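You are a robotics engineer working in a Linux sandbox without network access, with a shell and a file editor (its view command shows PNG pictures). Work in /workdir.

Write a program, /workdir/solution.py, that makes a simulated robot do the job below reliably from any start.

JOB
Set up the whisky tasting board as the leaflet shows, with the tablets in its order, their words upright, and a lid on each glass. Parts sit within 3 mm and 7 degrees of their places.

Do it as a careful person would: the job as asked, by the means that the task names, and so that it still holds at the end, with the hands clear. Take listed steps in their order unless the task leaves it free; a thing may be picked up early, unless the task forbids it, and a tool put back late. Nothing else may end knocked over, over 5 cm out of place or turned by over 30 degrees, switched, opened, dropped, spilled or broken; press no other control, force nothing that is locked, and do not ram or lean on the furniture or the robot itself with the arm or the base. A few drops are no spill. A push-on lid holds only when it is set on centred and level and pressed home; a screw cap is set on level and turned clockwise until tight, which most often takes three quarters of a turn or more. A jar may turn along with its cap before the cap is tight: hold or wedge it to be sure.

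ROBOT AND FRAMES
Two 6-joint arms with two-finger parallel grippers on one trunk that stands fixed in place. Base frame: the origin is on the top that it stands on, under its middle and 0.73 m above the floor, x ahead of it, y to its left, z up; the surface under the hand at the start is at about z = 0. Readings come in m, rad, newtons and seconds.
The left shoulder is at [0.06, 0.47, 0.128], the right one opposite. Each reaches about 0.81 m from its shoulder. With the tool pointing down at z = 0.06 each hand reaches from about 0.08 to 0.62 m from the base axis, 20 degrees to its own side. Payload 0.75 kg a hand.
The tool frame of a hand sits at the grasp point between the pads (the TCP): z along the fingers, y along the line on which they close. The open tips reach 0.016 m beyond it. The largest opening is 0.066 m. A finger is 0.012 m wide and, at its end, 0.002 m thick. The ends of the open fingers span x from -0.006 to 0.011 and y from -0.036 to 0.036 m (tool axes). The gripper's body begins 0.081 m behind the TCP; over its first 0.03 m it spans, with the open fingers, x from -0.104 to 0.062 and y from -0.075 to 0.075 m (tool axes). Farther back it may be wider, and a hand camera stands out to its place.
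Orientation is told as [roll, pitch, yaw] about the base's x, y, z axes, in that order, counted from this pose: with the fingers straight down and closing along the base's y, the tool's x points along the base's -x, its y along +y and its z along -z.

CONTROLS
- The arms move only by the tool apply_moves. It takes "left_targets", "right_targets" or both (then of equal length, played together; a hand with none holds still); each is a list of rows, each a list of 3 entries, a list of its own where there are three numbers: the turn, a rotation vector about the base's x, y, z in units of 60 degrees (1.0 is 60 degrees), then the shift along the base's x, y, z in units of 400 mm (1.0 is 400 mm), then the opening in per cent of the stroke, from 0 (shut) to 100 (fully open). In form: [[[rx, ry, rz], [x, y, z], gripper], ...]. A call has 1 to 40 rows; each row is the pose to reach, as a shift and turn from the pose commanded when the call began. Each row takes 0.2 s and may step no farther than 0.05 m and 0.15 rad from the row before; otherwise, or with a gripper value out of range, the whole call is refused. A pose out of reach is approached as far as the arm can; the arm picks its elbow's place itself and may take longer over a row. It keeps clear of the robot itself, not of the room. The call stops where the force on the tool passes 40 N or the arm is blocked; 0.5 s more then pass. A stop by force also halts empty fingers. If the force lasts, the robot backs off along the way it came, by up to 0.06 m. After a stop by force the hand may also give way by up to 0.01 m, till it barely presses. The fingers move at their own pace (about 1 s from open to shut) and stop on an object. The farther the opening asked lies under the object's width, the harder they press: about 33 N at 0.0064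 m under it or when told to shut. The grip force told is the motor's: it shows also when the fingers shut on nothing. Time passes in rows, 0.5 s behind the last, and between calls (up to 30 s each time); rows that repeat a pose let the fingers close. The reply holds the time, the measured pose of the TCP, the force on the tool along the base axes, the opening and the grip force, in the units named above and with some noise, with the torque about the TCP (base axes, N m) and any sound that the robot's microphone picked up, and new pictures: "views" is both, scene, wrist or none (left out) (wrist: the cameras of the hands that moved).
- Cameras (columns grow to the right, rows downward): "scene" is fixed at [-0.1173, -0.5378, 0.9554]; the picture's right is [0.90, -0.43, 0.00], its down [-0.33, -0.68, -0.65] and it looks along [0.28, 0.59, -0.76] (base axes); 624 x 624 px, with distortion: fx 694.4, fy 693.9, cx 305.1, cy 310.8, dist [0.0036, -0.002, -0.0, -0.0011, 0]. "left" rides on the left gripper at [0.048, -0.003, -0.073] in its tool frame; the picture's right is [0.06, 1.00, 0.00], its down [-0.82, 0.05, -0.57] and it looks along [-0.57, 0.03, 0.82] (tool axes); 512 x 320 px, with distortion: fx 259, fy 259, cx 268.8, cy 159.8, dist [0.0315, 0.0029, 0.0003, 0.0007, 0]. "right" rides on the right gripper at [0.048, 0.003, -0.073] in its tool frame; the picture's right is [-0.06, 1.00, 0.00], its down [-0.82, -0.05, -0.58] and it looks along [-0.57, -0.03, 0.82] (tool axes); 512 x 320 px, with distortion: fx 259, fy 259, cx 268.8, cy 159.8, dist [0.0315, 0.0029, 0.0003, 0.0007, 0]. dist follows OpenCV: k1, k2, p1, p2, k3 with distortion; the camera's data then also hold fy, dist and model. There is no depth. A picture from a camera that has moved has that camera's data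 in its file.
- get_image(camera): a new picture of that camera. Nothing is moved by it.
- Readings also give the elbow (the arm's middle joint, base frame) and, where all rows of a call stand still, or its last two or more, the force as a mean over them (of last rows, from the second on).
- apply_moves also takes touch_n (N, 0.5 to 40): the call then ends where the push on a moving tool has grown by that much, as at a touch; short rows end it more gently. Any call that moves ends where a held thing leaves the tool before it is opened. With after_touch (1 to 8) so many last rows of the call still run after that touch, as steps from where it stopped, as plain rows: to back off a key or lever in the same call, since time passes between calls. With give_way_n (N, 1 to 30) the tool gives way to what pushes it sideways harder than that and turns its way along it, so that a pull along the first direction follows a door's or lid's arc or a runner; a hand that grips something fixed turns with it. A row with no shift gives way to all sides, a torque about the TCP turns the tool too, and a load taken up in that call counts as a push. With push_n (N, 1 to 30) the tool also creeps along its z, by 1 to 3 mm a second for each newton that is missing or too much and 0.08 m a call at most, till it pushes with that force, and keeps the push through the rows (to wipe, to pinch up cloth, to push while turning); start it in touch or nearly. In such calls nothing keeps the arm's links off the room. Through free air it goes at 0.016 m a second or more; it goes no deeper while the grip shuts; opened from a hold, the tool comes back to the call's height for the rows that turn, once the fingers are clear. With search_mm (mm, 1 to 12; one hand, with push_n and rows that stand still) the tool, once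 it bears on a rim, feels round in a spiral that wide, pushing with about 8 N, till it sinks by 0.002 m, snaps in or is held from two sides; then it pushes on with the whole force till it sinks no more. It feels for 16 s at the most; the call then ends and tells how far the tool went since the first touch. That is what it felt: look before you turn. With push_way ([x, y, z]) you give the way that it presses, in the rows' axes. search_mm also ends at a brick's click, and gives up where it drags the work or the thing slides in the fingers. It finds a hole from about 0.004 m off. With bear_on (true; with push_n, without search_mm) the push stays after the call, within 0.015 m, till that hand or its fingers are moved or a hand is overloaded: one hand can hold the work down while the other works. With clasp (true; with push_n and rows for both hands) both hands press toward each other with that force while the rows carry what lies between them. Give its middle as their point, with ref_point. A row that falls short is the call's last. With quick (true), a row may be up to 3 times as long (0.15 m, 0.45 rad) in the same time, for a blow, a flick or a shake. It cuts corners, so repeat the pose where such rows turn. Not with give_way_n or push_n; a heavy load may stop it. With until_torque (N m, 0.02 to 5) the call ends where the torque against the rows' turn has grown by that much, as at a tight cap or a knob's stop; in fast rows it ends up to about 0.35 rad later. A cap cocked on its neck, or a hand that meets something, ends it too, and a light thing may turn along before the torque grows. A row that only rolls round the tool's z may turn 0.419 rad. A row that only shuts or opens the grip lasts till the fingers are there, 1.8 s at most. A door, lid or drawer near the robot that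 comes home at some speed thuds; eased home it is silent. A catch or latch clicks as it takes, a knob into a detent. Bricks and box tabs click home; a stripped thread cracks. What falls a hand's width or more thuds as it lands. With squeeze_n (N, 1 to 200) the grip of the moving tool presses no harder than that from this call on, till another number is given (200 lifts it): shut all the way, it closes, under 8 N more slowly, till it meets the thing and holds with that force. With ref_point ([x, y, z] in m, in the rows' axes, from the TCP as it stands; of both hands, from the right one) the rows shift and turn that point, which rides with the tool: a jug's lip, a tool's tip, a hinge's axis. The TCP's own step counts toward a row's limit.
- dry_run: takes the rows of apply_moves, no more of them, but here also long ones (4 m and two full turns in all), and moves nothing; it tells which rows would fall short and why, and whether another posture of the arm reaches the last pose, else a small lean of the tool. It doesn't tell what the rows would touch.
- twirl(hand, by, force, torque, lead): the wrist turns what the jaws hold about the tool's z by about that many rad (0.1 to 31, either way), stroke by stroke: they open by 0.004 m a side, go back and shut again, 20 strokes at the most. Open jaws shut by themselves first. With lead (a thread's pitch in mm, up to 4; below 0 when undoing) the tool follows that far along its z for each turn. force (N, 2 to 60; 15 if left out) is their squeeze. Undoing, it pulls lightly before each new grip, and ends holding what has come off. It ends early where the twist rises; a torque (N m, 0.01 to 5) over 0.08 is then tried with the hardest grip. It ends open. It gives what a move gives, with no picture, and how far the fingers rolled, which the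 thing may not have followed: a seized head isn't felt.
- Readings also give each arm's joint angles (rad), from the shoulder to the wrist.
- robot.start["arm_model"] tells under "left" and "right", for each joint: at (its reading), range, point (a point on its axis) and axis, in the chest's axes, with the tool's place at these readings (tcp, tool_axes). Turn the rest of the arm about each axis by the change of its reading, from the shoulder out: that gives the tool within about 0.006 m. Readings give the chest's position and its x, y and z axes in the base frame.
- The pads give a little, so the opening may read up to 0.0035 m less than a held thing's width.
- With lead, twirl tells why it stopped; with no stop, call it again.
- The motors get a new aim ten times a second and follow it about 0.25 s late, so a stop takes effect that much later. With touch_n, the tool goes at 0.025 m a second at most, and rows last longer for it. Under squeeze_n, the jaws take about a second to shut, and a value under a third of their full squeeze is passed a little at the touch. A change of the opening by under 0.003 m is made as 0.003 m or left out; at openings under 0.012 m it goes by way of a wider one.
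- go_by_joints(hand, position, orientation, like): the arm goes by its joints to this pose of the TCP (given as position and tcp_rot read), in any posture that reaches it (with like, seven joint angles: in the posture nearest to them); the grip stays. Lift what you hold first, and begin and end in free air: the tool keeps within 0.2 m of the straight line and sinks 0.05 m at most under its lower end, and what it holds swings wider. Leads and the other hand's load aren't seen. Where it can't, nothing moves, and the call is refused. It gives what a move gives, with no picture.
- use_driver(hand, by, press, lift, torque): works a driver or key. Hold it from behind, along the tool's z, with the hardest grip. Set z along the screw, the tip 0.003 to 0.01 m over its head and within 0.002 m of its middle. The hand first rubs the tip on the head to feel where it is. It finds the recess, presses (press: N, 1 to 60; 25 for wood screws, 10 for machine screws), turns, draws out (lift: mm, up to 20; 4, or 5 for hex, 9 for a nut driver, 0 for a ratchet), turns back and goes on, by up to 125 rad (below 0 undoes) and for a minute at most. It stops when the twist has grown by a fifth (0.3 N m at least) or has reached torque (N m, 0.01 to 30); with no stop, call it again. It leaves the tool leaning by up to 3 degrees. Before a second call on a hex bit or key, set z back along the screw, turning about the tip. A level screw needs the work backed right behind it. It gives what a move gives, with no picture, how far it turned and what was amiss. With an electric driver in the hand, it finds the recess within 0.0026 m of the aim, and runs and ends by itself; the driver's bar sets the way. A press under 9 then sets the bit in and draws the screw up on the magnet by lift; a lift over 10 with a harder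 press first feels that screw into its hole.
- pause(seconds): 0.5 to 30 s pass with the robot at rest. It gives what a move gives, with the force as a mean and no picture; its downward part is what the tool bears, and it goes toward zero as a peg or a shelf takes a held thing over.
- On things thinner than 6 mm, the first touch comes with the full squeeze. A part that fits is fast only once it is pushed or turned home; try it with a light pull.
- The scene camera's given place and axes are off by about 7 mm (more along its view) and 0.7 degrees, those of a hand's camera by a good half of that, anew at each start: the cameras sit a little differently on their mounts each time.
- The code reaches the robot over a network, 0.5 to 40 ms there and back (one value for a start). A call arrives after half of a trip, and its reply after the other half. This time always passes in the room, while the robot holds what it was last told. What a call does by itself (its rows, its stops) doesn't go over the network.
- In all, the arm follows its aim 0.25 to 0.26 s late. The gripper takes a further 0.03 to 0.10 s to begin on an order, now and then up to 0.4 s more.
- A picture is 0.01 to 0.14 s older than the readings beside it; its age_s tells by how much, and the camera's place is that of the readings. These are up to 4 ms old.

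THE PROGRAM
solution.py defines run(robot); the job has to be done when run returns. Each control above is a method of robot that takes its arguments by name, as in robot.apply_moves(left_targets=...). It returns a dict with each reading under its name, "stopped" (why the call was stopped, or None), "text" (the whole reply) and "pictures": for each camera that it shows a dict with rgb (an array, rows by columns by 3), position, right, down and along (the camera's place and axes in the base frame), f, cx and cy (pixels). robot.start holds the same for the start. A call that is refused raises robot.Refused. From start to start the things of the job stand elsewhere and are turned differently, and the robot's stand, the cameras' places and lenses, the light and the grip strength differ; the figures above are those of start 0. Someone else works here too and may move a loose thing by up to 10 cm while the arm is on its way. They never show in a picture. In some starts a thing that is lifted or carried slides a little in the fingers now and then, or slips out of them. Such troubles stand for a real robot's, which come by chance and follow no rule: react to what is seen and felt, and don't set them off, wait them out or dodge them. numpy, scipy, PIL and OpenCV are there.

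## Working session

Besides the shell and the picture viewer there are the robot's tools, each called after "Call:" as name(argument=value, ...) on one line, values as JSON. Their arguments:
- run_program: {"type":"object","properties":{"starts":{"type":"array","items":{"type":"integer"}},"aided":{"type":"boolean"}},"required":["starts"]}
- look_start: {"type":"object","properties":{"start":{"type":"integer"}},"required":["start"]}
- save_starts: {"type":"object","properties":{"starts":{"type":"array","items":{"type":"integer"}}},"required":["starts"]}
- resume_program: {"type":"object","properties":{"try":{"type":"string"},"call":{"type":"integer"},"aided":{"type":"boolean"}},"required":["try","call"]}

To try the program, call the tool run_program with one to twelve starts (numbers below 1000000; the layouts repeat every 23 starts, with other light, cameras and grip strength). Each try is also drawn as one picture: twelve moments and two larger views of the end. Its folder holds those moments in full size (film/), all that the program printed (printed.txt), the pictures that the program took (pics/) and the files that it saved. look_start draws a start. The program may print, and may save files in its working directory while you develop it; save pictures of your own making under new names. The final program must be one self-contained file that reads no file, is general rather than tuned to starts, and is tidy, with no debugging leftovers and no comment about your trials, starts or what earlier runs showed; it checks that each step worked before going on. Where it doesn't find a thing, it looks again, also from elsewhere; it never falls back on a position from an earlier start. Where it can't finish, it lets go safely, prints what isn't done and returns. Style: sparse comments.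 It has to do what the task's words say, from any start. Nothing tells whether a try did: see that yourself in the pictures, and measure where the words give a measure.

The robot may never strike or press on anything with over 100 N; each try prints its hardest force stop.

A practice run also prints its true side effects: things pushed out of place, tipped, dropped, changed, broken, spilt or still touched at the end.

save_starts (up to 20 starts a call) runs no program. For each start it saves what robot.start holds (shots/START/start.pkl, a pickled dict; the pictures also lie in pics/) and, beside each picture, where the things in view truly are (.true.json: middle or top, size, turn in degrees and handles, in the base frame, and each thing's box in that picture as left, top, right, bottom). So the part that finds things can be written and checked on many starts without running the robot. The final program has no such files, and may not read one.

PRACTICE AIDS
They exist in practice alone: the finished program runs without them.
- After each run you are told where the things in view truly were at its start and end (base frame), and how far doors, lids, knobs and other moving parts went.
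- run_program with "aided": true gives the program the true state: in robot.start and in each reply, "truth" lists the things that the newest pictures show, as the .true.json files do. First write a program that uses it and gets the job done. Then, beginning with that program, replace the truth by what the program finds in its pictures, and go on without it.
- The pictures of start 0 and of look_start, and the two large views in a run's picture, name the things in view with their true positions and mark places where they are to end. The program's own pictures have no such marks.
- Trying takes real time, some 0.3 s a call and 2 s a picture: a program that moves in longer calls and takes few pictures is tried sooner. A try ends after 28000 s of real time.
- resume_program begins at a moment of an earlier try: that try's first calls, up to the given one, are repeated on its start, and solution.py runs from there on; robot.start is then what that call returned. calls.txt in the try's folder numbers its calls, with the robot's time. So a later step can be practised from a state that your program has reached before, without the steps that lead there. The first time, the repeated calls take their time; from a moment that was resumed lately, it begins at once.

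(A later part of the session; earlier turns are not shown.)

View /workdir/tmp/c.png

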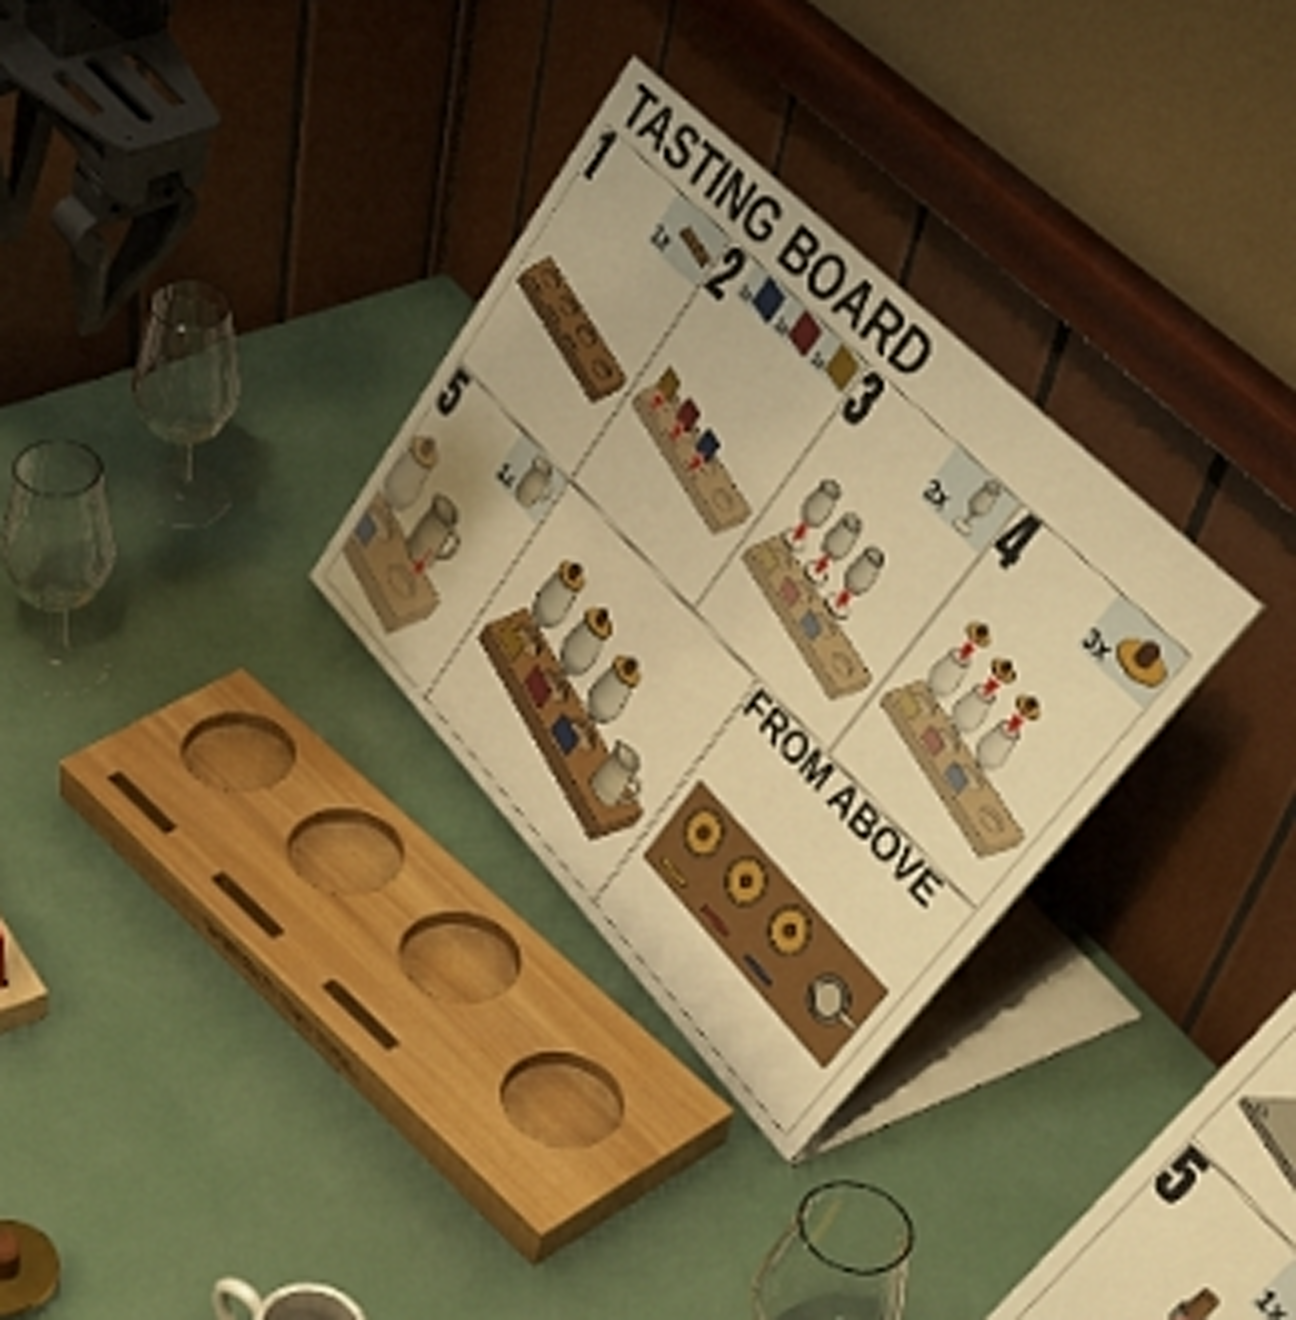

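View /workdir/tmp/m0.png

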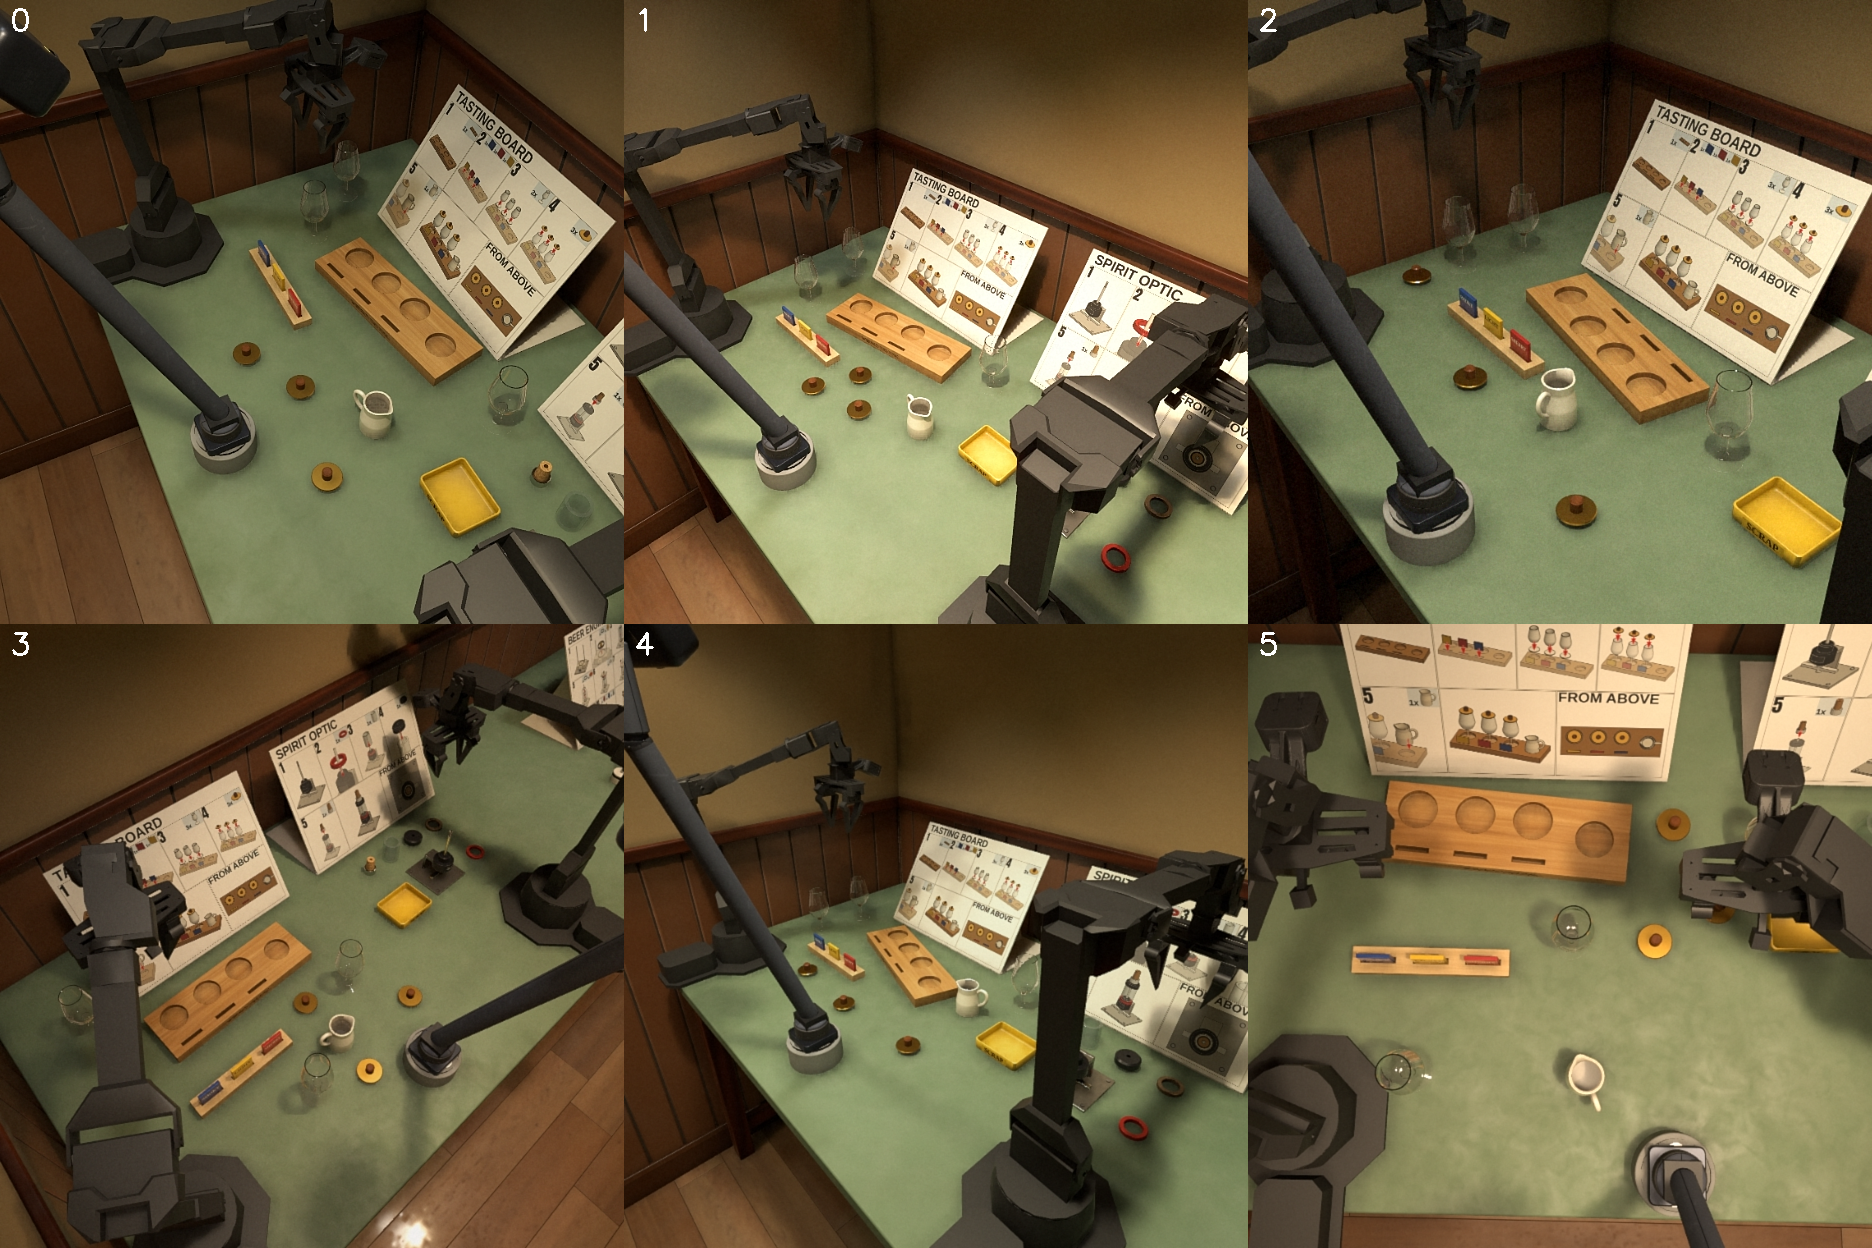

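View /workdir/tmp/m1.png

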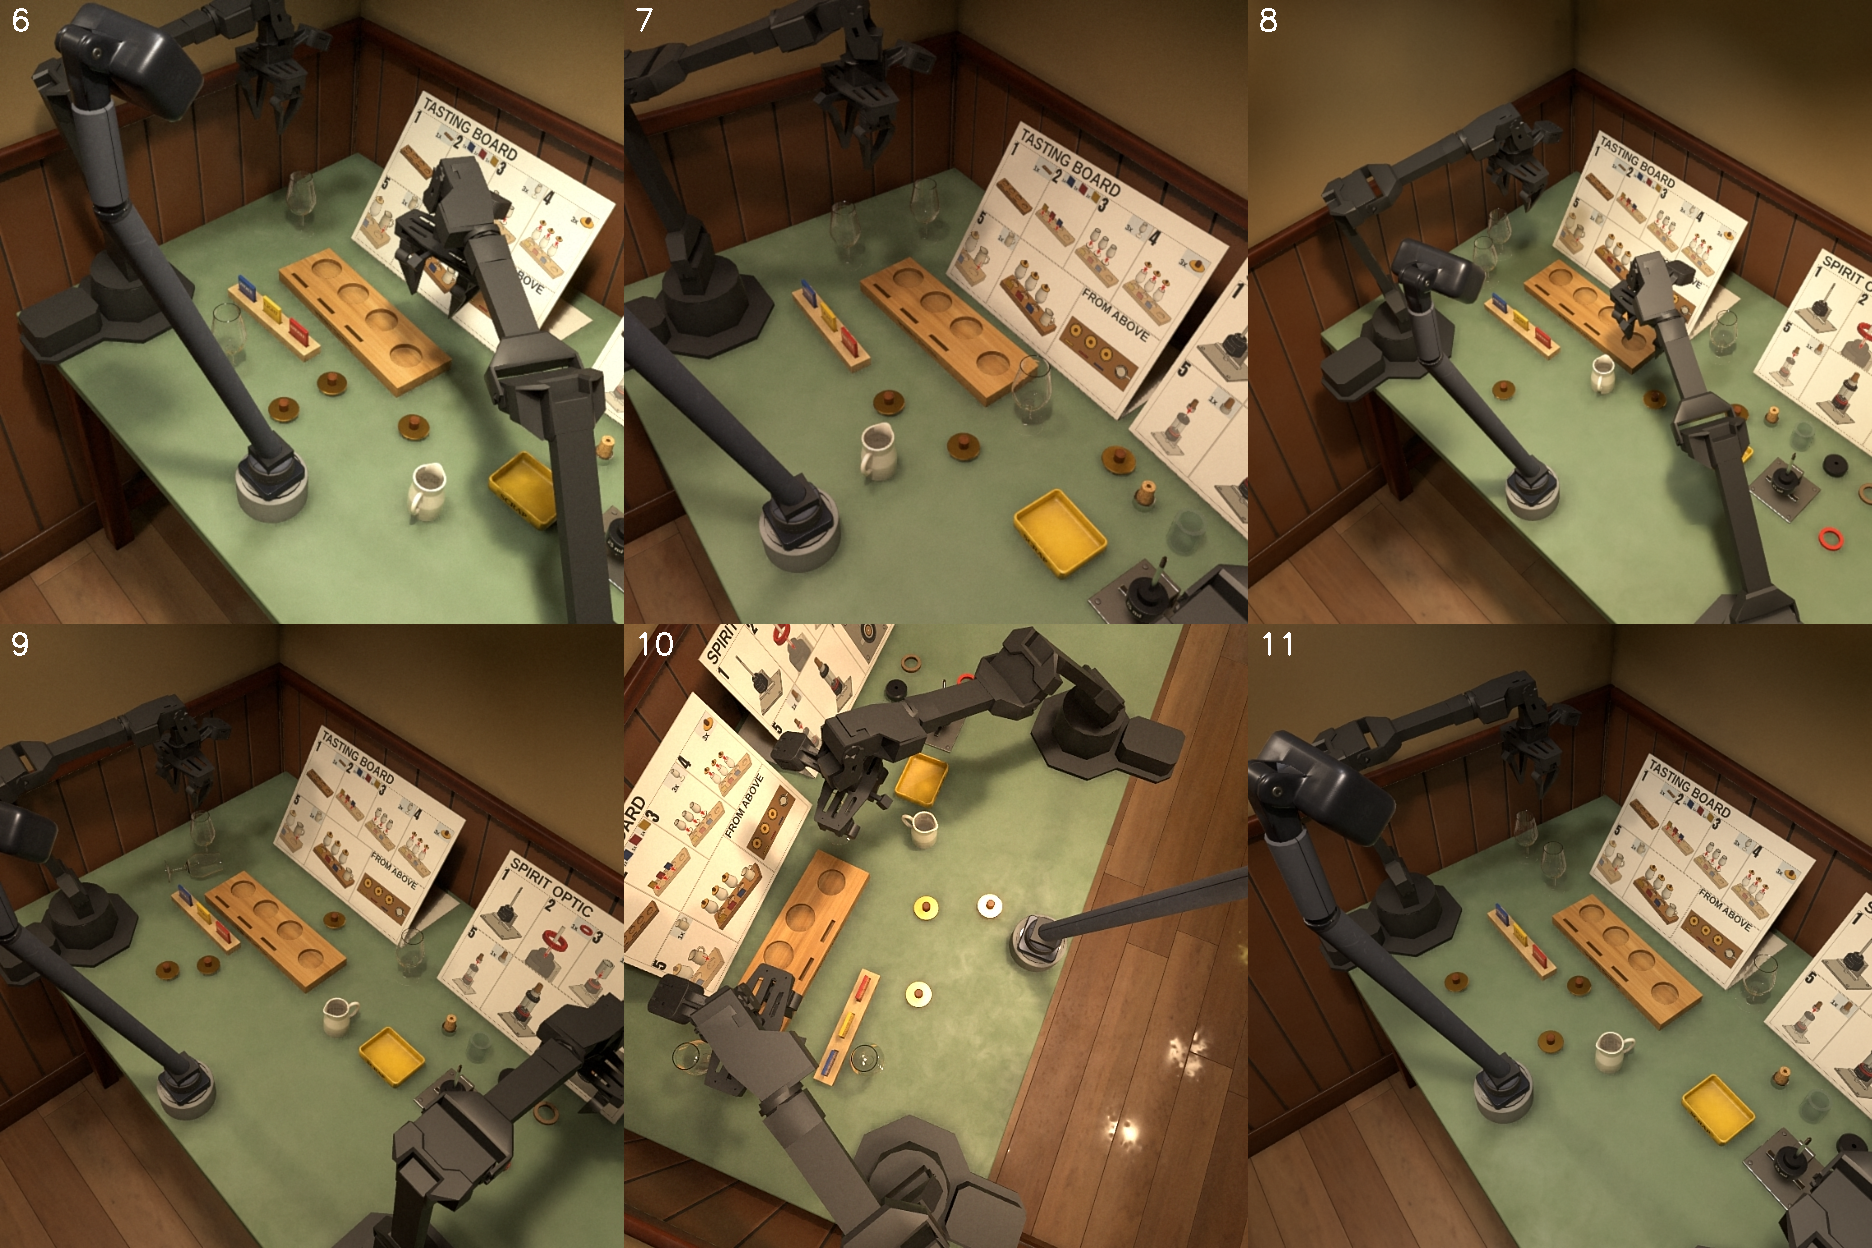

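View /workdir/tmp/m2.png

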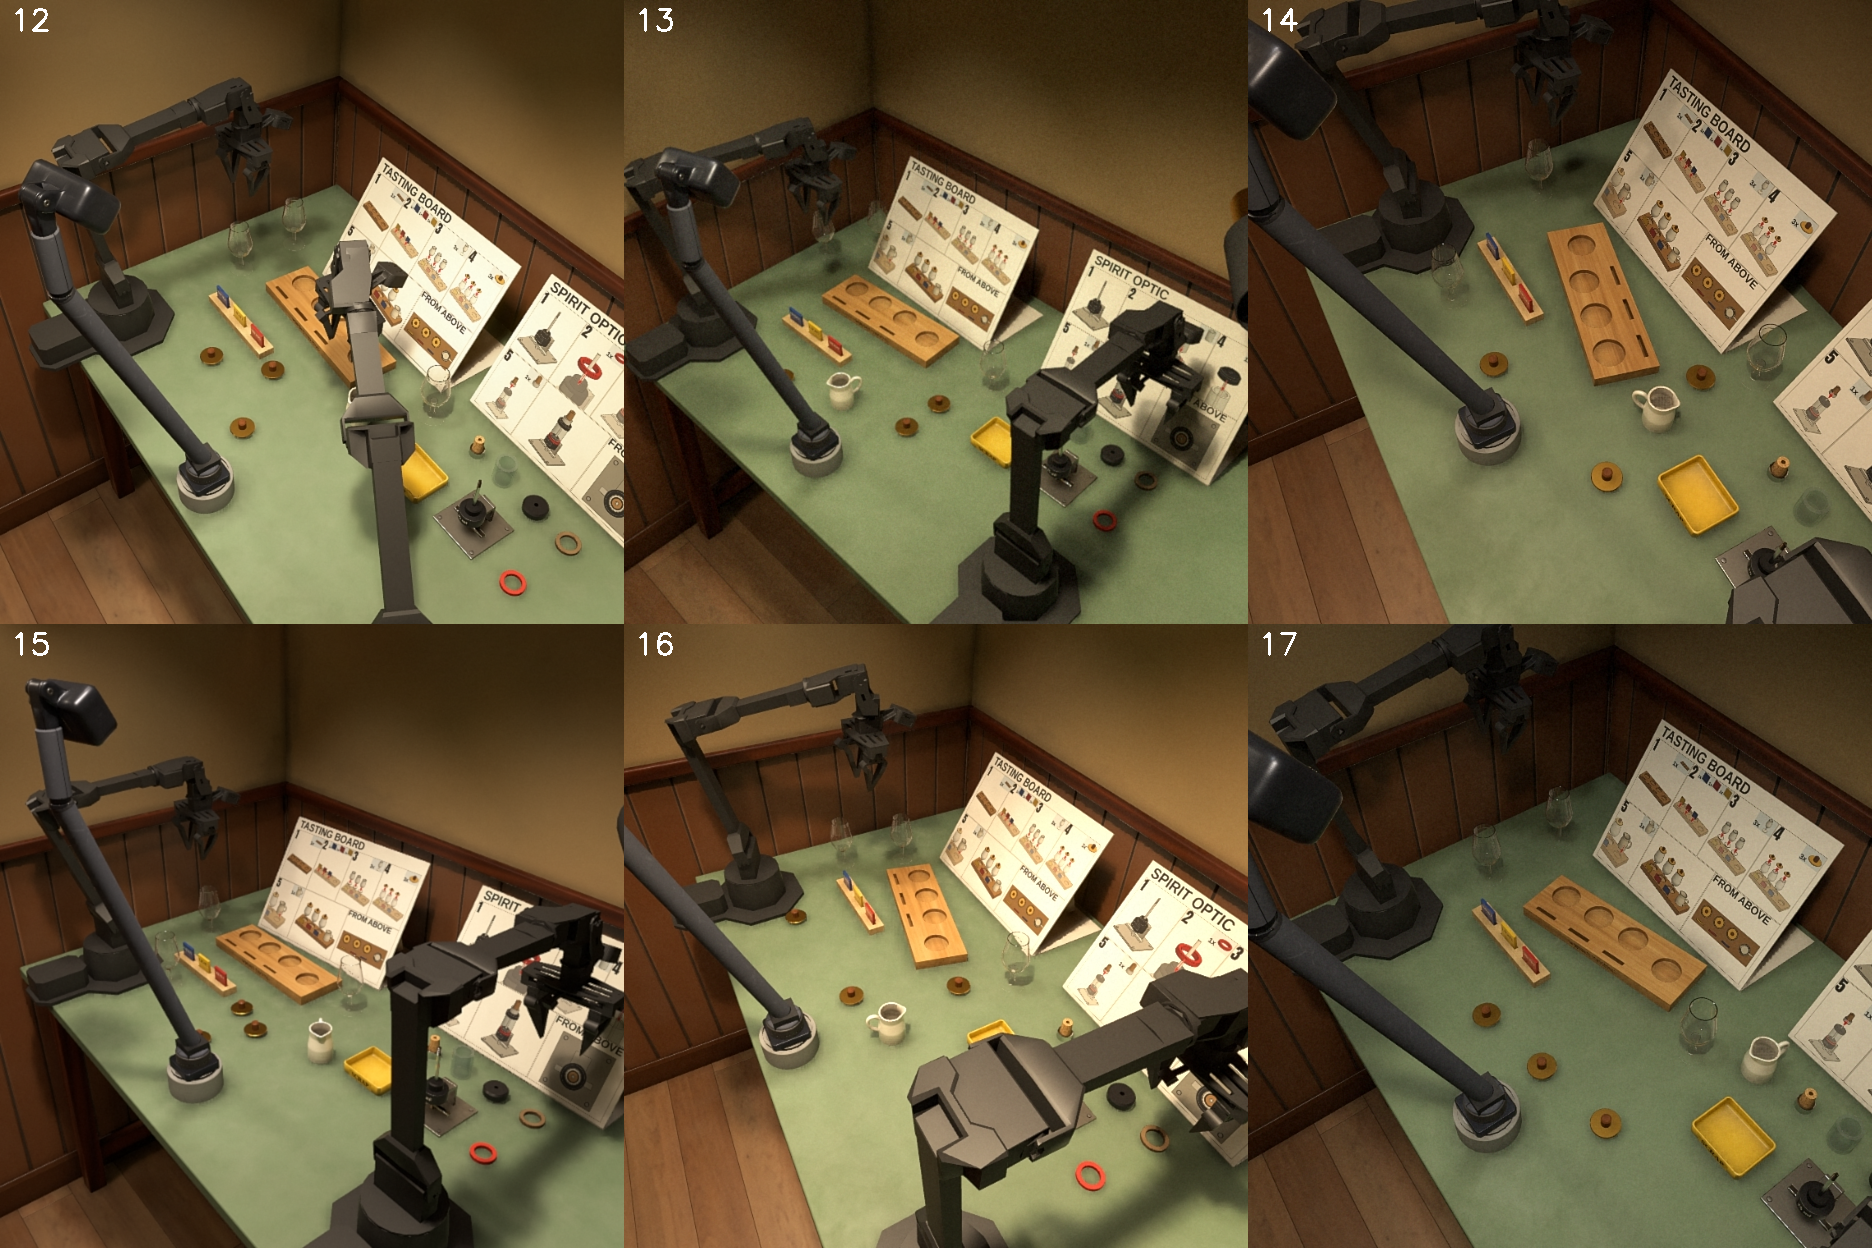

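View /workdir/tmp/m3.png

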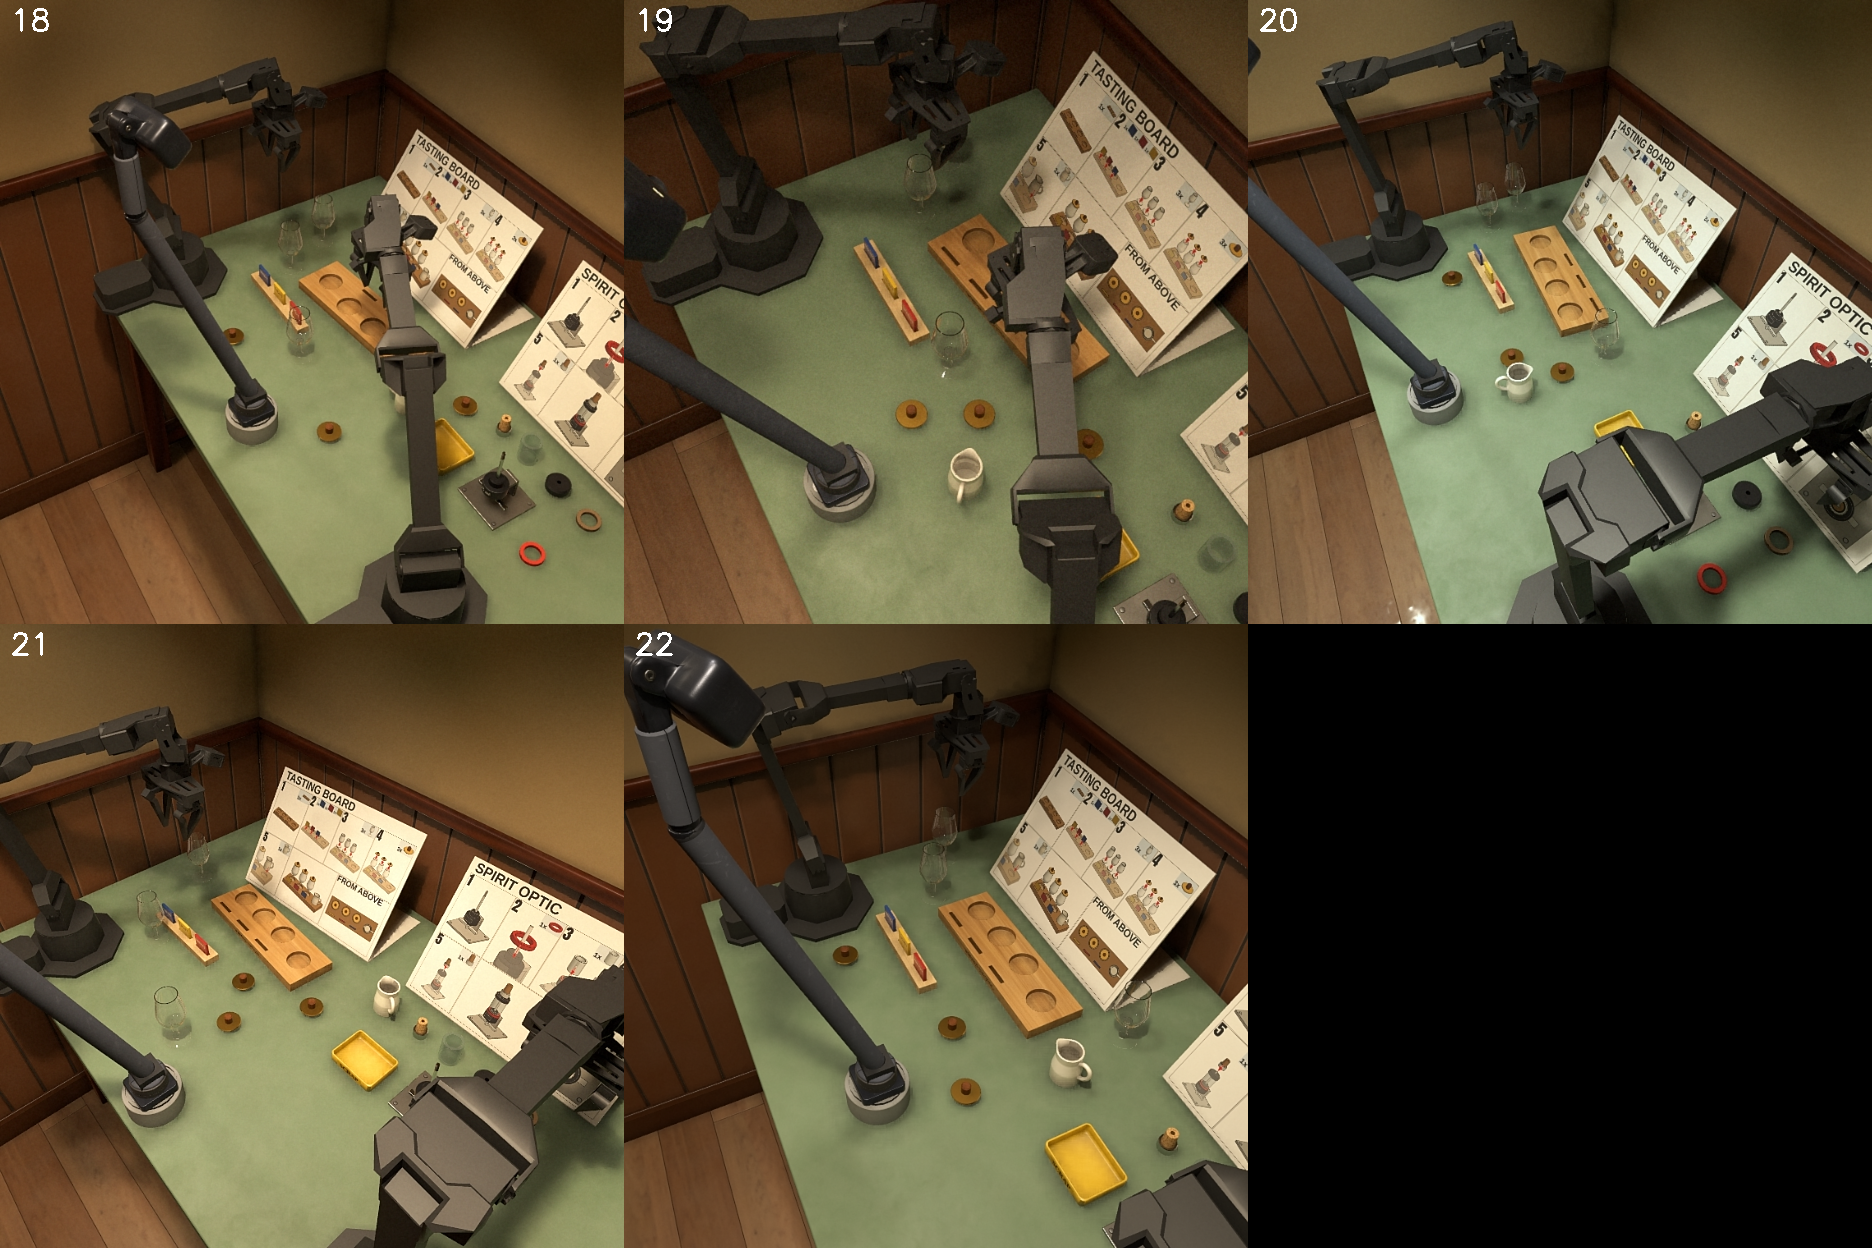

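```bash
cd /workdir; cat > tmp/lay.py <<'E'
import json,pickle,numpy as np
for i in range(23):
    T={}
    for c in ['scene','left','right']:
        for t in json.load(open(f'shots/{i}/pics/000_{c}.true.json'))['things']:
            T[(t['name'],tuple(t['centre']))]=t
    d=pickle.load(open(f'shots/{i}/start.pkl','rb'))
    s=d['pictures']['scene']
    print(i,'cam',s['position'].round(2),round(s['f']),'L',np.round(d['left_position'],2),'R',np.round(d['right_position'],2), 'sh',d['arm_model']['left']['point'][1],d['arm_model']['right']['point'][1],d['chest position'][2])
    o=''
    for nm,ab in [('tasting board','B'),('nosing glass','G'),('nosing lid','L'),('little jug','J'),('yellow tablet','y'),('red tablet','r'),('blue tablet','b')]:
        for (n,c),t in T.items():
            if n==nm: o+=f" {ab}({c[0]*1000:.0f},{c[1]*1000:.0f}"+(f",{t['yaw']:.0f}" if ab in 'BJyrb' else '')+(f" tilt{t['tilt']}" if t['tilt'] else '')+")"
    print('   ',o)
    if i in (0,3,5,9): print([ (n,c,t['size'],t['yaw']) for (n,c),t in T.items() if n.split()[-1] not in('lid','tablet','jug','board') and n!='nosing glass'])
E
python3 tmp/lay.py
```

```text
0 cam [-0.12 -0.54  0.96] 694 L [0.3  0.29 0.3 ] R [ 0.4  -0.47  0.2 ] sh [0.06, 0.47, 0.0] [0.06, -0.47, 0.0] 0.1278
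     B(381,131,-80) G(452,460) G(337,374) G(410,-148) L(98,150) L(152,46) L(118,-120) J(225,-60,113) y(213,270,-90) r(213,200,-90) b(213,340,-90)
[('perished seal', (0.408, -0.49, 0.004), [0.043, 0.043, 0.008], 90.0), ('optic top', (0.408, -0.41, 0.01), [0.046, 0.046, 0.02], 90.0), ('sight glass', (0.408, -0.33, 0.026), [0.04, 0.04, 0.052], 90.0), ('optic leaflet', (0.577, -0.37, 0.133), [0.42, 0.193, 0.265], -90.0), ('corked nut', (0.408, -0.26, 0.021), [0.028, 0.028, 0.042], 90.0)]
1 cam [-0.21 -0.6   0.81] 540 L [0.3  0.29 0.3 ] R [ 0.39 -0.47  0.2 ] sh [0.06, 0.47, 0.0] [0.06, -0.47, 0.0] 0.1279
     B(368,138,-80) G(301,393) G(466,427) G(412,-113) L(231,93) L(141,133) L(171,18) J(230,-88,79) y(213,270,-90) r(213,200,-90) b(213,340,-90)
2 cam [-0.29 -0.61  0.74] 850 L [0.32 0.47 0.29] R [ 0.4  -0.47  0.2 ] sh [0.06, 0.47, 0.0] [0.06, -0.47, 0.0] 0.128
     B(394,156,81) G(338,487) G(452,462) G(352,-113) L(258,497) L(183,208) L(148,-77) J(221,66,-163) y(263,270,-90) r(263,200,-90) b(263,340,-90)
3 cam [-0.17  0.44  0.98] 554 L [0.3  0.33 0.34] R [ 0.4  -0.47  0.2 ] sh [0.06, 0.47, 0.0] [0.06, -0.47, 0.0] 0.1279
     B(370,177,-89) G(96,194) G(486,428) G(223,-7) L(245,89) L(60,97) L(116,-74) J(143,105,80) y(213,270,-90) r(213,200,-90) b(213,340,-90)
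[('perished seal', (0.408, -0.49, 0.004), [0.043, 0.043, 0.008], 90.0), ('optic top', (0.408, -0.41, 0.01), [0.046, 0.046, 0.02], 90.0), ('sight glass', (0.408, -0.33, 0.026), [0.04, 0.04, 0.052], 90.0), ('new seal', (0.278, -0.49, 0.004), [0.043, 0.043, 0.008], 90.0), ('optic leaflet', (0.577, -0.37, 0.133), [0.42, 0.193, 0.265], -90.0)]
4 cam [-0.32 -0.69  0.64] 486 L [0.29 0.3  0.34] R [ 0.4  -0.47  0.2 ] sh [0.06, 0.47, 0.0] [0.06, -0.47, 0.0] 0.128
     B(341,132,-108) G(279,446) G(412,443) G(405,-171) L(140,278) L(142,-101) L(128,100) J(314,-108,-73) y(213,270,-90) r(213,200,-90) b(213,340,-90)
5 cam [0.11 0.16 0.99] 725 L [0.31 0.37 0.31] R [ 0.29 -0.03  0.26] sh [0.06, 0.47, 0.0] [0.06, -0.47, 0.0] 0.1281
     B(446,225,-95) G(116,338) G(297,133) G(430,-119) L(298,19) L(349,-68) L(465,-8) J(106,108,-158) y(263,320,-90) r(263,250,-90) b(263,390,-90)
[('scrap tray', (0.328, -0.185, 0.011), [0.1, 0.08, 0.022], -90.0), ('sight glass', (0.458, -0.28, 0.026), [0.04, 0.04, 0.052], 90.0), ('tasting board leaflet', (0.627, 0.21, 0.133), [0.42, 0.193, 0.265], -90.0)]
6 cam [-0.41 -0.56  1.  ] 850 L [0.34 0.43 0.28] R [ 0.29 -0.01  0.21] sh [0.06, 0.47, 0.0] [0.06, -0.47, 0.0] 0.128
     B(330,178,-96) G(97,230) G(414,437) G(388,-148) L(233,-47) L(197,98) L(105,105) J(138,-156,-163) y(213,270,-90) r(213,200,-90) b(213,340,-90)
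7 cam [-0.15 -0.51  0.88] 741 L [0.28 0.31 0.33] R [ 0.4  -0.47  0.2 ] sh [0.06, 0.47, 0.0] [0.06, -0.47, 0.0] 0.128
     B(374,216,-86) G(326,461) G(487,445) G(364,-14) L(211,128) L(257,-2) L(428,-143) J(131,33,-149) y(213,320,-90) r(213,250,-90) b(213,390,-90)
8 cam [-0.51 -0.61  1.44] 850 L [0.33 0.4  0.3 ] R [0.29 0.01 0.21] sh [0.06, 0.47, 0.0] [0.06, -0.47, 0.0] 0.1281
     B(402,234,-91) G(389,530) G(305,484) G(516,-30) L(123,221) L(421,-152) L(328,-13) J(273,84,-148) y(263,320,-90) r(263,250,-90) b(263,390,-90)
9 cam [-0.25 -0.64  1.2 ] 742 L [0.33 0.44 0.24] R [ 0.4  -0.47  0.2 ] sh [0.06, 0.47, 0.0] [0.06, -0.47, 0.0] 0.1279
     B(359,205,-89) G(331,457 tilt88) G(385,490) G(490,-64) L(199,217) L(127,260) L(477,141) J(310,-69,-20) y(263,320,-90) r(263,250,-90) b(263,390,-90)
[('perished seal', (0.458, -0.44, 0.004), [0.043, 0.043, 0.008], 90.0), ('optic top', (0.458, -0.36, 0.01), [0.046, 0.046, 0.02], 90.0), ('sight glass', (0.458, -0.28, 0.026), [0.04, 0.04, 0.052], 90.0), ('optic leaflet', (0.627, -0.32, 0.133), [0.42, 0.193, 0.265], -90.0), ('corked nut', (0.458, -0.21, 0.021), [0.028, 0.028, 0.042], 90.0)]
10 cam [0.1  0.31 1.01] 555 L [0.3  0.33 0.27] R [ 0.35 -0.04  0.21] sh [0.06, 0.47, 0.0] [0.06, -0.47, 0.0] 0.1279
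     B(410,158,-94) G(200,310) G(459,412) G(436,-70) L(218,11) L(168,169) L(107,-39) J(289,-126,-1) y(263,270,-90) r(263,200,-90) b(263,340,-90)
11 cam [-0.21 -0.43  0.99] 607 L [0.35 0.42 0.27] R [ 0.39 -0.47  0.2 ] sh [0.06, 0.47, 0.0] [0.06, -0.47, 0.0] 0.1279
     B(360,113,-89) G(365,364) G(376,489) G(494,-112) L(53,260) L(246,110) L(126,39) J(200,-57,-21) y(213,270,-90) r(213,200,-90) b(213,340,-90)
12 cam [-0.35 -0.8   1.3 ] 850 L [0.36 0.45 0.26] R [0.29 0.01 0.21] sh [0.06, 0.47, 0.0] [0.06, -0.47, 0.0] 0.1279
     B(416,213,-92) G(509,484) G(360,477) G(445,-95) L(250,172) L(123,80) L(166,274) J(335,-19,5) y(263,320,-90) r(263,250,-90) b(263,390,-90)
13 cam [-0.61 -0.94  1.31] 850 L [0.31 0.35 0.27] R [ 0.4  -0.47  0.2 ] sh [0.06, 0.47, 0.0] [0.06, -0.47, 0.0] 0.128
     B(374,202,-87) G(565,449) G(439,517) G(382,-115) L(269,-69) L(85,226) L(177,-68) J(141,76,-25) y(213,270,-90) r(213,200,-90) b(213,340,-90)
14 cam [-0.14 -0.49  0.99] 686 L [0.3  0.38 0.27] R [ 0.4  -0.47  0.2 ] sh [0.06, 0.47, 0.0] [0.06, -0.47, 0.0] 0.128
     B(286,153,76) G(321,457) G(55,284) G(434,-108) L(353,-68) L(127,-146) L(61,116) J(242,-89,130) y(163,270,-90) r(163,200,-90) b(163,340,-90)
15 cam [-0.48 -0.94  0.89] 719 L [0.31 0.48 0.24] R [ 0.4  -0.47  0.2 ] sh [0.06, 0.47, 0.0] [0.06, -0.47, 0.0] 0.1281
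     B(364,255,-89) G(131,338) G(331,487) G(380,6) L(73,113) L(200,149) L(179,68) J(239,-68,51) y(213,320,-90) r(213,250,-90) b(213,390,-90)
16 cam [-0.06 -0.66  0.82] 550 L [0.32 0.37 0.3 ] R [ 0.4  -0.47  0.2 ] sh [0.06, 0.47, 0.0] [0.06, -0.47, 0.0] 0.128
     B(384,223,-104) G(296,508) G(440,456) G(445,-54) L(343,-13) L(117,347) L(141,61) J(163,-58,166) y(263,320,-90) r(263,250,-90) b(263,390,-90)
17 cam [-0.18 -0.44  0.99] 687 L [0.34 0.48 0.28] R [ 0.4  -0.47  0.2 ] sh [0.06, 0.47, 0.0] [0.06, -0.47, 0.0] 0.128
     B(369,168,-77) G(453,451) G(276,443) G(333,-89) L(97,163) L(141,-108) L(118,28) J(404,-177,-13) y(213,270,-90) r(213,200,-90) b(213,340,-90)
18 cam [-0.44 -0.94  1.3 ] 850 L [0.28 0.39 0.29] R [0.29 0.   0.22] sh [0.06, 0.47, 0.0] [0.06, -0.47, 0.0] 0.128
     B(350,134,96) G(294,365) G(410,412) G(171,111) L(73,228) L(382,-175) L(117,-94) J(280,-104,119) y(213,270,-90) r(213,200,-90) b(213,340,-90)
19 cam [-0.09 -0.46  1.16] 850 L [0.3  0.3  0.29] R [ 0.29 -0.01  0.21] sh [0.06, 0.47, 0.0] [0.06, -0.47, 0.0] 0.128
     B(383,158,-84) G(338,403) G(438,487) G(233,107) L(142,56) L(232,9) L(350,-109) J(153,-85,-132) y(213,270,-90) r(213,200,-90) b(213,340,-90)
20 cam [-0.05 -0.63  0.89] 546 L [0.33 0.36 0.3 ] R [ 0.4  -0.47  0.2 ] sh [0.06, 0.47, 0.0] [0.06, -0.47, 0.0] 0.128
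     B(359,208,84) G(288,466) G(386,519) G(340,-41) L(136,316) L(170,35) L(247,-43) J(141,-46,172) y(213,270,-90) r(213,200,-90) b(213,340,-90)
21 cam [-0.13 -0.54  0.85] 541 L [0.28 0.31 0.3 ] R [ 0.4  -0.47  0.2 ] sh [0.06, 0.47, 0.0] [0.06, -0.47, 0.0] 0.1281
     B(410,203,-96) G(211,364) G(420,496) G(99,94) L(279,122) L(194,55) L(341,-24) J(450,-131,-126) y(263,320,-90) r(263,250,-90) b(263,390,-90)
22 cam [-0.18 -0.56  0.94] 678 L [0.35 0.43 0.24] R [ 0.4  -0.47  0.2 ] sh [0.06, 0.47, 0.0] [0.06, -0.47, 0.0] 0.128
     B(323,168,-89) G(355,497) G(281,394) G(421,-66) L(57,307) L(164,69) L(128,-53) J(292,-100,-76) y(163,270,-90) r(163,200,-90) b(163,340,-90)
```

```bash
cd /workdir; mkdir -p exp; cat > exp/base.py <<'E'
import pickle, time
import numpy as np
from scipy.spatial.transform import Rotation as Rot
R0=np.diag([-1.,1,-1])
def ori(yaw=0,pitch=0,roll=0):
    return Rot.from_euler('xyz',np.radians([roll,pitch,yaw])).as_matrix()@R0
class Bot:
    def __init__(s,robot):
        s.r=robot; s.last=dict(robot.start); s.log=[('start',{},dict(robot.start))]; s.grip={'left':100,'right':100}
    def call(s,name,**k):
        t=time.time()
        o=getattr(s.r,name)(**k)
        s.log.append((name,k,dict(o)))
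        if 'left_position' in o: s.last=o
        return o
    def pose(s,h):
        return np.array(s.last[h+'_position']),Rot.from_euler('xyz',s.last[h+'_tcp_rot']).as_matrix()@R0
    def move(s,h,p,R=None,g=None,step=0.03,hold=0,**k):
        p0,Ra=s.pose(h)
        dp=np.array(p)-p0
        rv=np.zeros(3) if R is None else Rot.from_matrix(R@Ra.T).as_rotvec()
        return s.rel(h,dp,rv,g,step,hold,**k)
    def rel(s,h,dp,rv=(0,0,0),g=None,step=0.03,hold=0,**k):
        dp=np.array(dp,float);rv=np.array(rv,float)
        if g is not None: s.grip[h]=g
        n=max(1,int(np.ceil(max(np.linalg.norm(dp)/step,np.linalg.norm(rv)/0.13))))
        rows=[[list(rv*i/n/np.radians(60)),list(dp*i/n/0.4),s.grip[h]] for i in range(1,n+1)]
        rows+=[rows[-1]]*hold
        o=s.call('apply_moves',**{h+'_targets':rows},**k)
        p,_=s.pose(h)
        print(len(s.log)-1,h,'p',p,'rot',np.degrees(o[h+'_tcp_rot']).round(1),'F',o[h+'_contact_force'],'w',o[h+'_gripper_width'],o[h+'_grip_force'],'stop',o['stopped'])
        return o
    def save(s):
        pickle.dump(s.log,open('log.pkl','wb'))
E
cat exp/base.py > solution.py; cat >> solution.py <<'E'
def run(robot):
    b=Bot(robot)
    try:
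        L='left'
        o=b.move(L,[0.40,0.16,0.25],ori(0,-25),views='wrist'); print(o['text']); print(o.keys())
        b.move(L,[0.40,0.16,0.20],ori(0,-10),views='wrist')
        b.move(L,[0.42,0.16,0.27],ori(0,0),views='wrist')
        b.move(L,[0.36,0.13,0.22],ori(0,25),views='wrist')
        b.move(L,[0.38,0.2,0.15],ori(0,0),views='wrist')
        b.move(L,[0.38,0.2,0.08],ori(0,0),views='wrist')
        b.move(L,[0.35,0.2,0.06],ori(10,0),views='both')
        b.move(L,[0.21,0.27,0.15],ori(0,0),views='wrist')
        b.move(L,[0.21,0.27,0.08],ori(0,0),views='wrist')
        b.move(L,[0.19,0.27,0.08],ori(0,-15),views='wrist')
        b.move(L,[0.21,0.27,0.10],ori(-90,0),views='wrist')
        b.move(L,[0.23,0.27,0.09],ori(-179,0),views='wrist')
        b.move(L,[0.21,0.27,0.10],ori(-90,0))
        b.move(L,[0.15,0.10,0.12],ori(-60,0),views='wrist')
        b.move(L,[0.152,0.046,0.05],ori(-60,0),views='wrist')
        b.move(L,[0.152,0.046,0.14],ori(-60,0),views='wrist')
        b.move(L,[0.225,-0.05,0.12],ori(-60,0),views='wrist')
        b.move(L,[0.25,0.2,0.22],ori(-30,0),views='wrist')
        b.move(L,[0.337,0.374,0.22],ori(-20,0),views='wrist')
        b.move(L,[0.337,0.374,0.16],ori(-20,0),views='both')
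        b.move(L,[0.27,0.39,0.17],ori(-20,-20),views='wrist')
        o=b.call('get_image',camera='left'); print(o['text'],o.keys())
        o=b.call('dry_run',left_targets=[[[0,0,0],[0.3,-1.4,-0.1],100]]); print(o)
        o=b.call('pause',seconds=0.5); print(o['text'])
    finally:
        b.save()
E
```

```text
(no output)
```

Call:
run_program(starts=[0], aided=true)

```text
start 0: the program ran to its end; ended at 36 s after 24 calls; force stops 0; side effects: none; picture: runs/003_start0/film.png
truly, at the start (base frame, m): tasting board middle [0.381, 0.131, 0.012], turned -80.0 degrees; nosing glass middle [0.452, 0.46, 0.063], turned 172.0 degrees; nosing lid middle [0.098, 0.15, 0.013], turned -116.0 degrees; yellow tablet middle [0.213, 0.27, 0.027], turned -90.0 degrees; nosing glass middle [0.337, 0.374, 0.063], turned 101.0 degrees; nosing lid middle [0.152, 0.046, 0.013], turned -66.0 degrees; red tablet middle [0.213, 0.2, 0.027], turned -90.0 degrees; nosing glass middle [0.41, -0.148, 0.063], turned 134.0 degrees; nosing lid middle [0.118, -0.12, 0.013], turned 62.0 degrees; blue tablet middle [0.213, 0.34, 0.027], turned -90.0 degrees; little jug middle [0.225, -0.06, 0.034], turned 113.0 degrees; perished seal middle [0.408, -0.49, 0.004], turned 90.0 degrees; optic top middle [0.408, -0.41, 0.01], turned 90.0 degrees; sight glass middle [0.408, -0.33, 0.026], turned 90.0 degrees; optic leaflet middle [0.577, -0.37, 0.133], turned -90.0 degrees; corked nut middle [0.408, -0.26, 0.021], turned 90.0 degrees
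truly, at the end (base frame, m): tasting board middle [0.381, 0.131, 0.012], turned -80.0 degrees; nosing glass middle [0.452, 0.46, 0.063], turned 172.0 degrees; nosing lid middle [0.098, 0.15, 0.013], turned -116.0 degrees; yellow tablet middle [0.213, 0.27, 0.027], turned -90.0 degrees; nosing glass middle [0.337, 0.374, 0.063], turned 101.0 degrees; nosing lid middle [0.152, 0.046, 0.013], turned -66.0 degrees; red tablet middle [0.213, 0.2, 0.027], turned -90.0 degrees; nosing glass middle [0.41, -0.148, 0.063], turned 134.0 degrees; nosing lid middle [0.118, -0.12, 0.013], turned 62.0 degrees; blue tablet middle [0.213, 0.34, 0.027], turned -90.0 degrees; little jug middle [0.225, -0.06, 0.034], turned 113.0 degrees; perished seal middle [0.408, -0.49, 0.004], turned 90.0 degrees; optic top middle [0.408, -0.41, 0.01], turned 90.0 degrees; sight glass middle [0.408, -0.33, 0.026], turned 90.0 degrees; optic leaflet middle [0.577, -0.37, 0.133], turned -90.0 degrees; corked nut middle [0.408, -0.26, 0.021], turned 90.0 degrees
ame': 'nosing glass', 'centre': [0.337, 0.374, 0.063], 'size': [0.056, 0.056, 0.125], 'yaw': 101.0, 'tilt': 0, 'foot_top_z': [0.0, 0.125]}, {'name': 'nosing lid', 'centre': [0.152, 0.046, 0.013], 'size': [0.048, 0.048, 0.025], 'yaw': -66.0, 'tilt': 0, 'foot_top_z': [0.0, 0.025]}, {'name': 'red tablet', 'centre': [0.213, 0.2, 0.027], 'size': [0.044, 0.006, 0.044], 'yaw': -90.0, 'tilt': 0, 'foot_top_z': [0.005, 0.049]}, {'name': 'nosing glass', 'centre': [0.41, -0.148, 0.063], 'size': [0.056, 0.056, 0.125], 'yaw': 134.0, 'tilt': 0, 'foot_top_z': [0.0, 0.125]}, {'name': 'nosing lid', 'centre': [0.118, -0.12, 0.013], 'size': [0.048, 0.048, 0.025], 'yaw': 62.0, 'tilt': 0, 'foot_top_z': [0.0, 0.025]}, {'name': 'blue tablet', 'centre': [0.213, 0.34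, 0.027], 'size': [0.044, 0.006, 0.044], 'yaw': -90.0, 'tilt': 0, 'foot_top_z': [0.005, 0.049]}, {'name': 'little jug', 'centre': [0.225, -0.06, 0.034], 'size': [0.073, 0.05, 0.068], 'yaw': 113.0, 'tilt': 0, 'foot_top_z': [0.0, 0.068]}, {'name': 'perished seal', 'centre': [0.408, -0.49, 0.004], 'size': [0.043, 0.043, 0.008], 'yaw': 90.0, 'tilt': 0, 'foot_top_z': [0.0, 0.008]}, {'name': 'optic top', 'centre': [0.408, -0.41, 0.01], 'size': [0.046, 0.046, 0.02], 'yaw': 90.0, 'tilt': 0, 'foot_top_z': [0.0, 0.02]}, {'name': 'sight glass', 'centre': [0.408, -0.33, 0.026], 'size': [0.04, 0.04, 0.052], 'yaw': 90.0, 'tilt': 0, 'foot_top_z': [0.0, 0.052]}, {'name': 'optic leaflet', 'centre': [0.577, -0.37, 0.133], 'size': [0.42, 0.193, 0.265], 'yaw': -90.0, 'tilt': 0, 'foot_top_z': [0.0, 0.265]}, {'name': 'corked nut', 'centre': [0.408, -0.26, 0.021], 'size': [0.028, 0.028, 0.042], 'yaw': 90.0, 'tilt': 0, 'foot_top_z': [0.0, 0.042]}], 'pictures': {}}
time_s: 35.6
left_position: [0.2702, 0.3898, 0.1632]
left_tcp_rot: [0.004, -0.33, -0.349]
left_contact_force: [3.9, -1.4, 2.9]
left_mean force: [3.83, -1.42, 2.55]
left_moment: [0.04, 0.17, -0.02]
left_gripper_width: 0.066
left_grip_force: 0.0
left_joint angles: [0.375, -0.654, 0.0, 2.393, -0.014, 1.075, 0.03]
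left_elbow: [-0.0661, 0.5201, 0.402]
right_position: [0.3953, -0.4699, 0.2034]
right_tcp_rot: [-0.002, 0.012, 0.003]
right_contact_force: [0.9, -0.6, 1.2]
right_mean force: [0.83, 0.02, 1.19]
right_moment: [0.02, 0.16, -0.01]
right_gripper_width: 0.066
right_grip_force: 0.0
right_joint angles: [0.002, -0.068, 0.0, 1.733, -0.002, 1.489, -0.003]
right_elbow: [0.099, -0.4699, 0.431]
chest position: [0.0, 0.0, 0.1278]
chest axes: [[1.0, 0.0, 0.0], [0.0, 1.0, 0.0], [0.0, 0.0, 1.0]]
```

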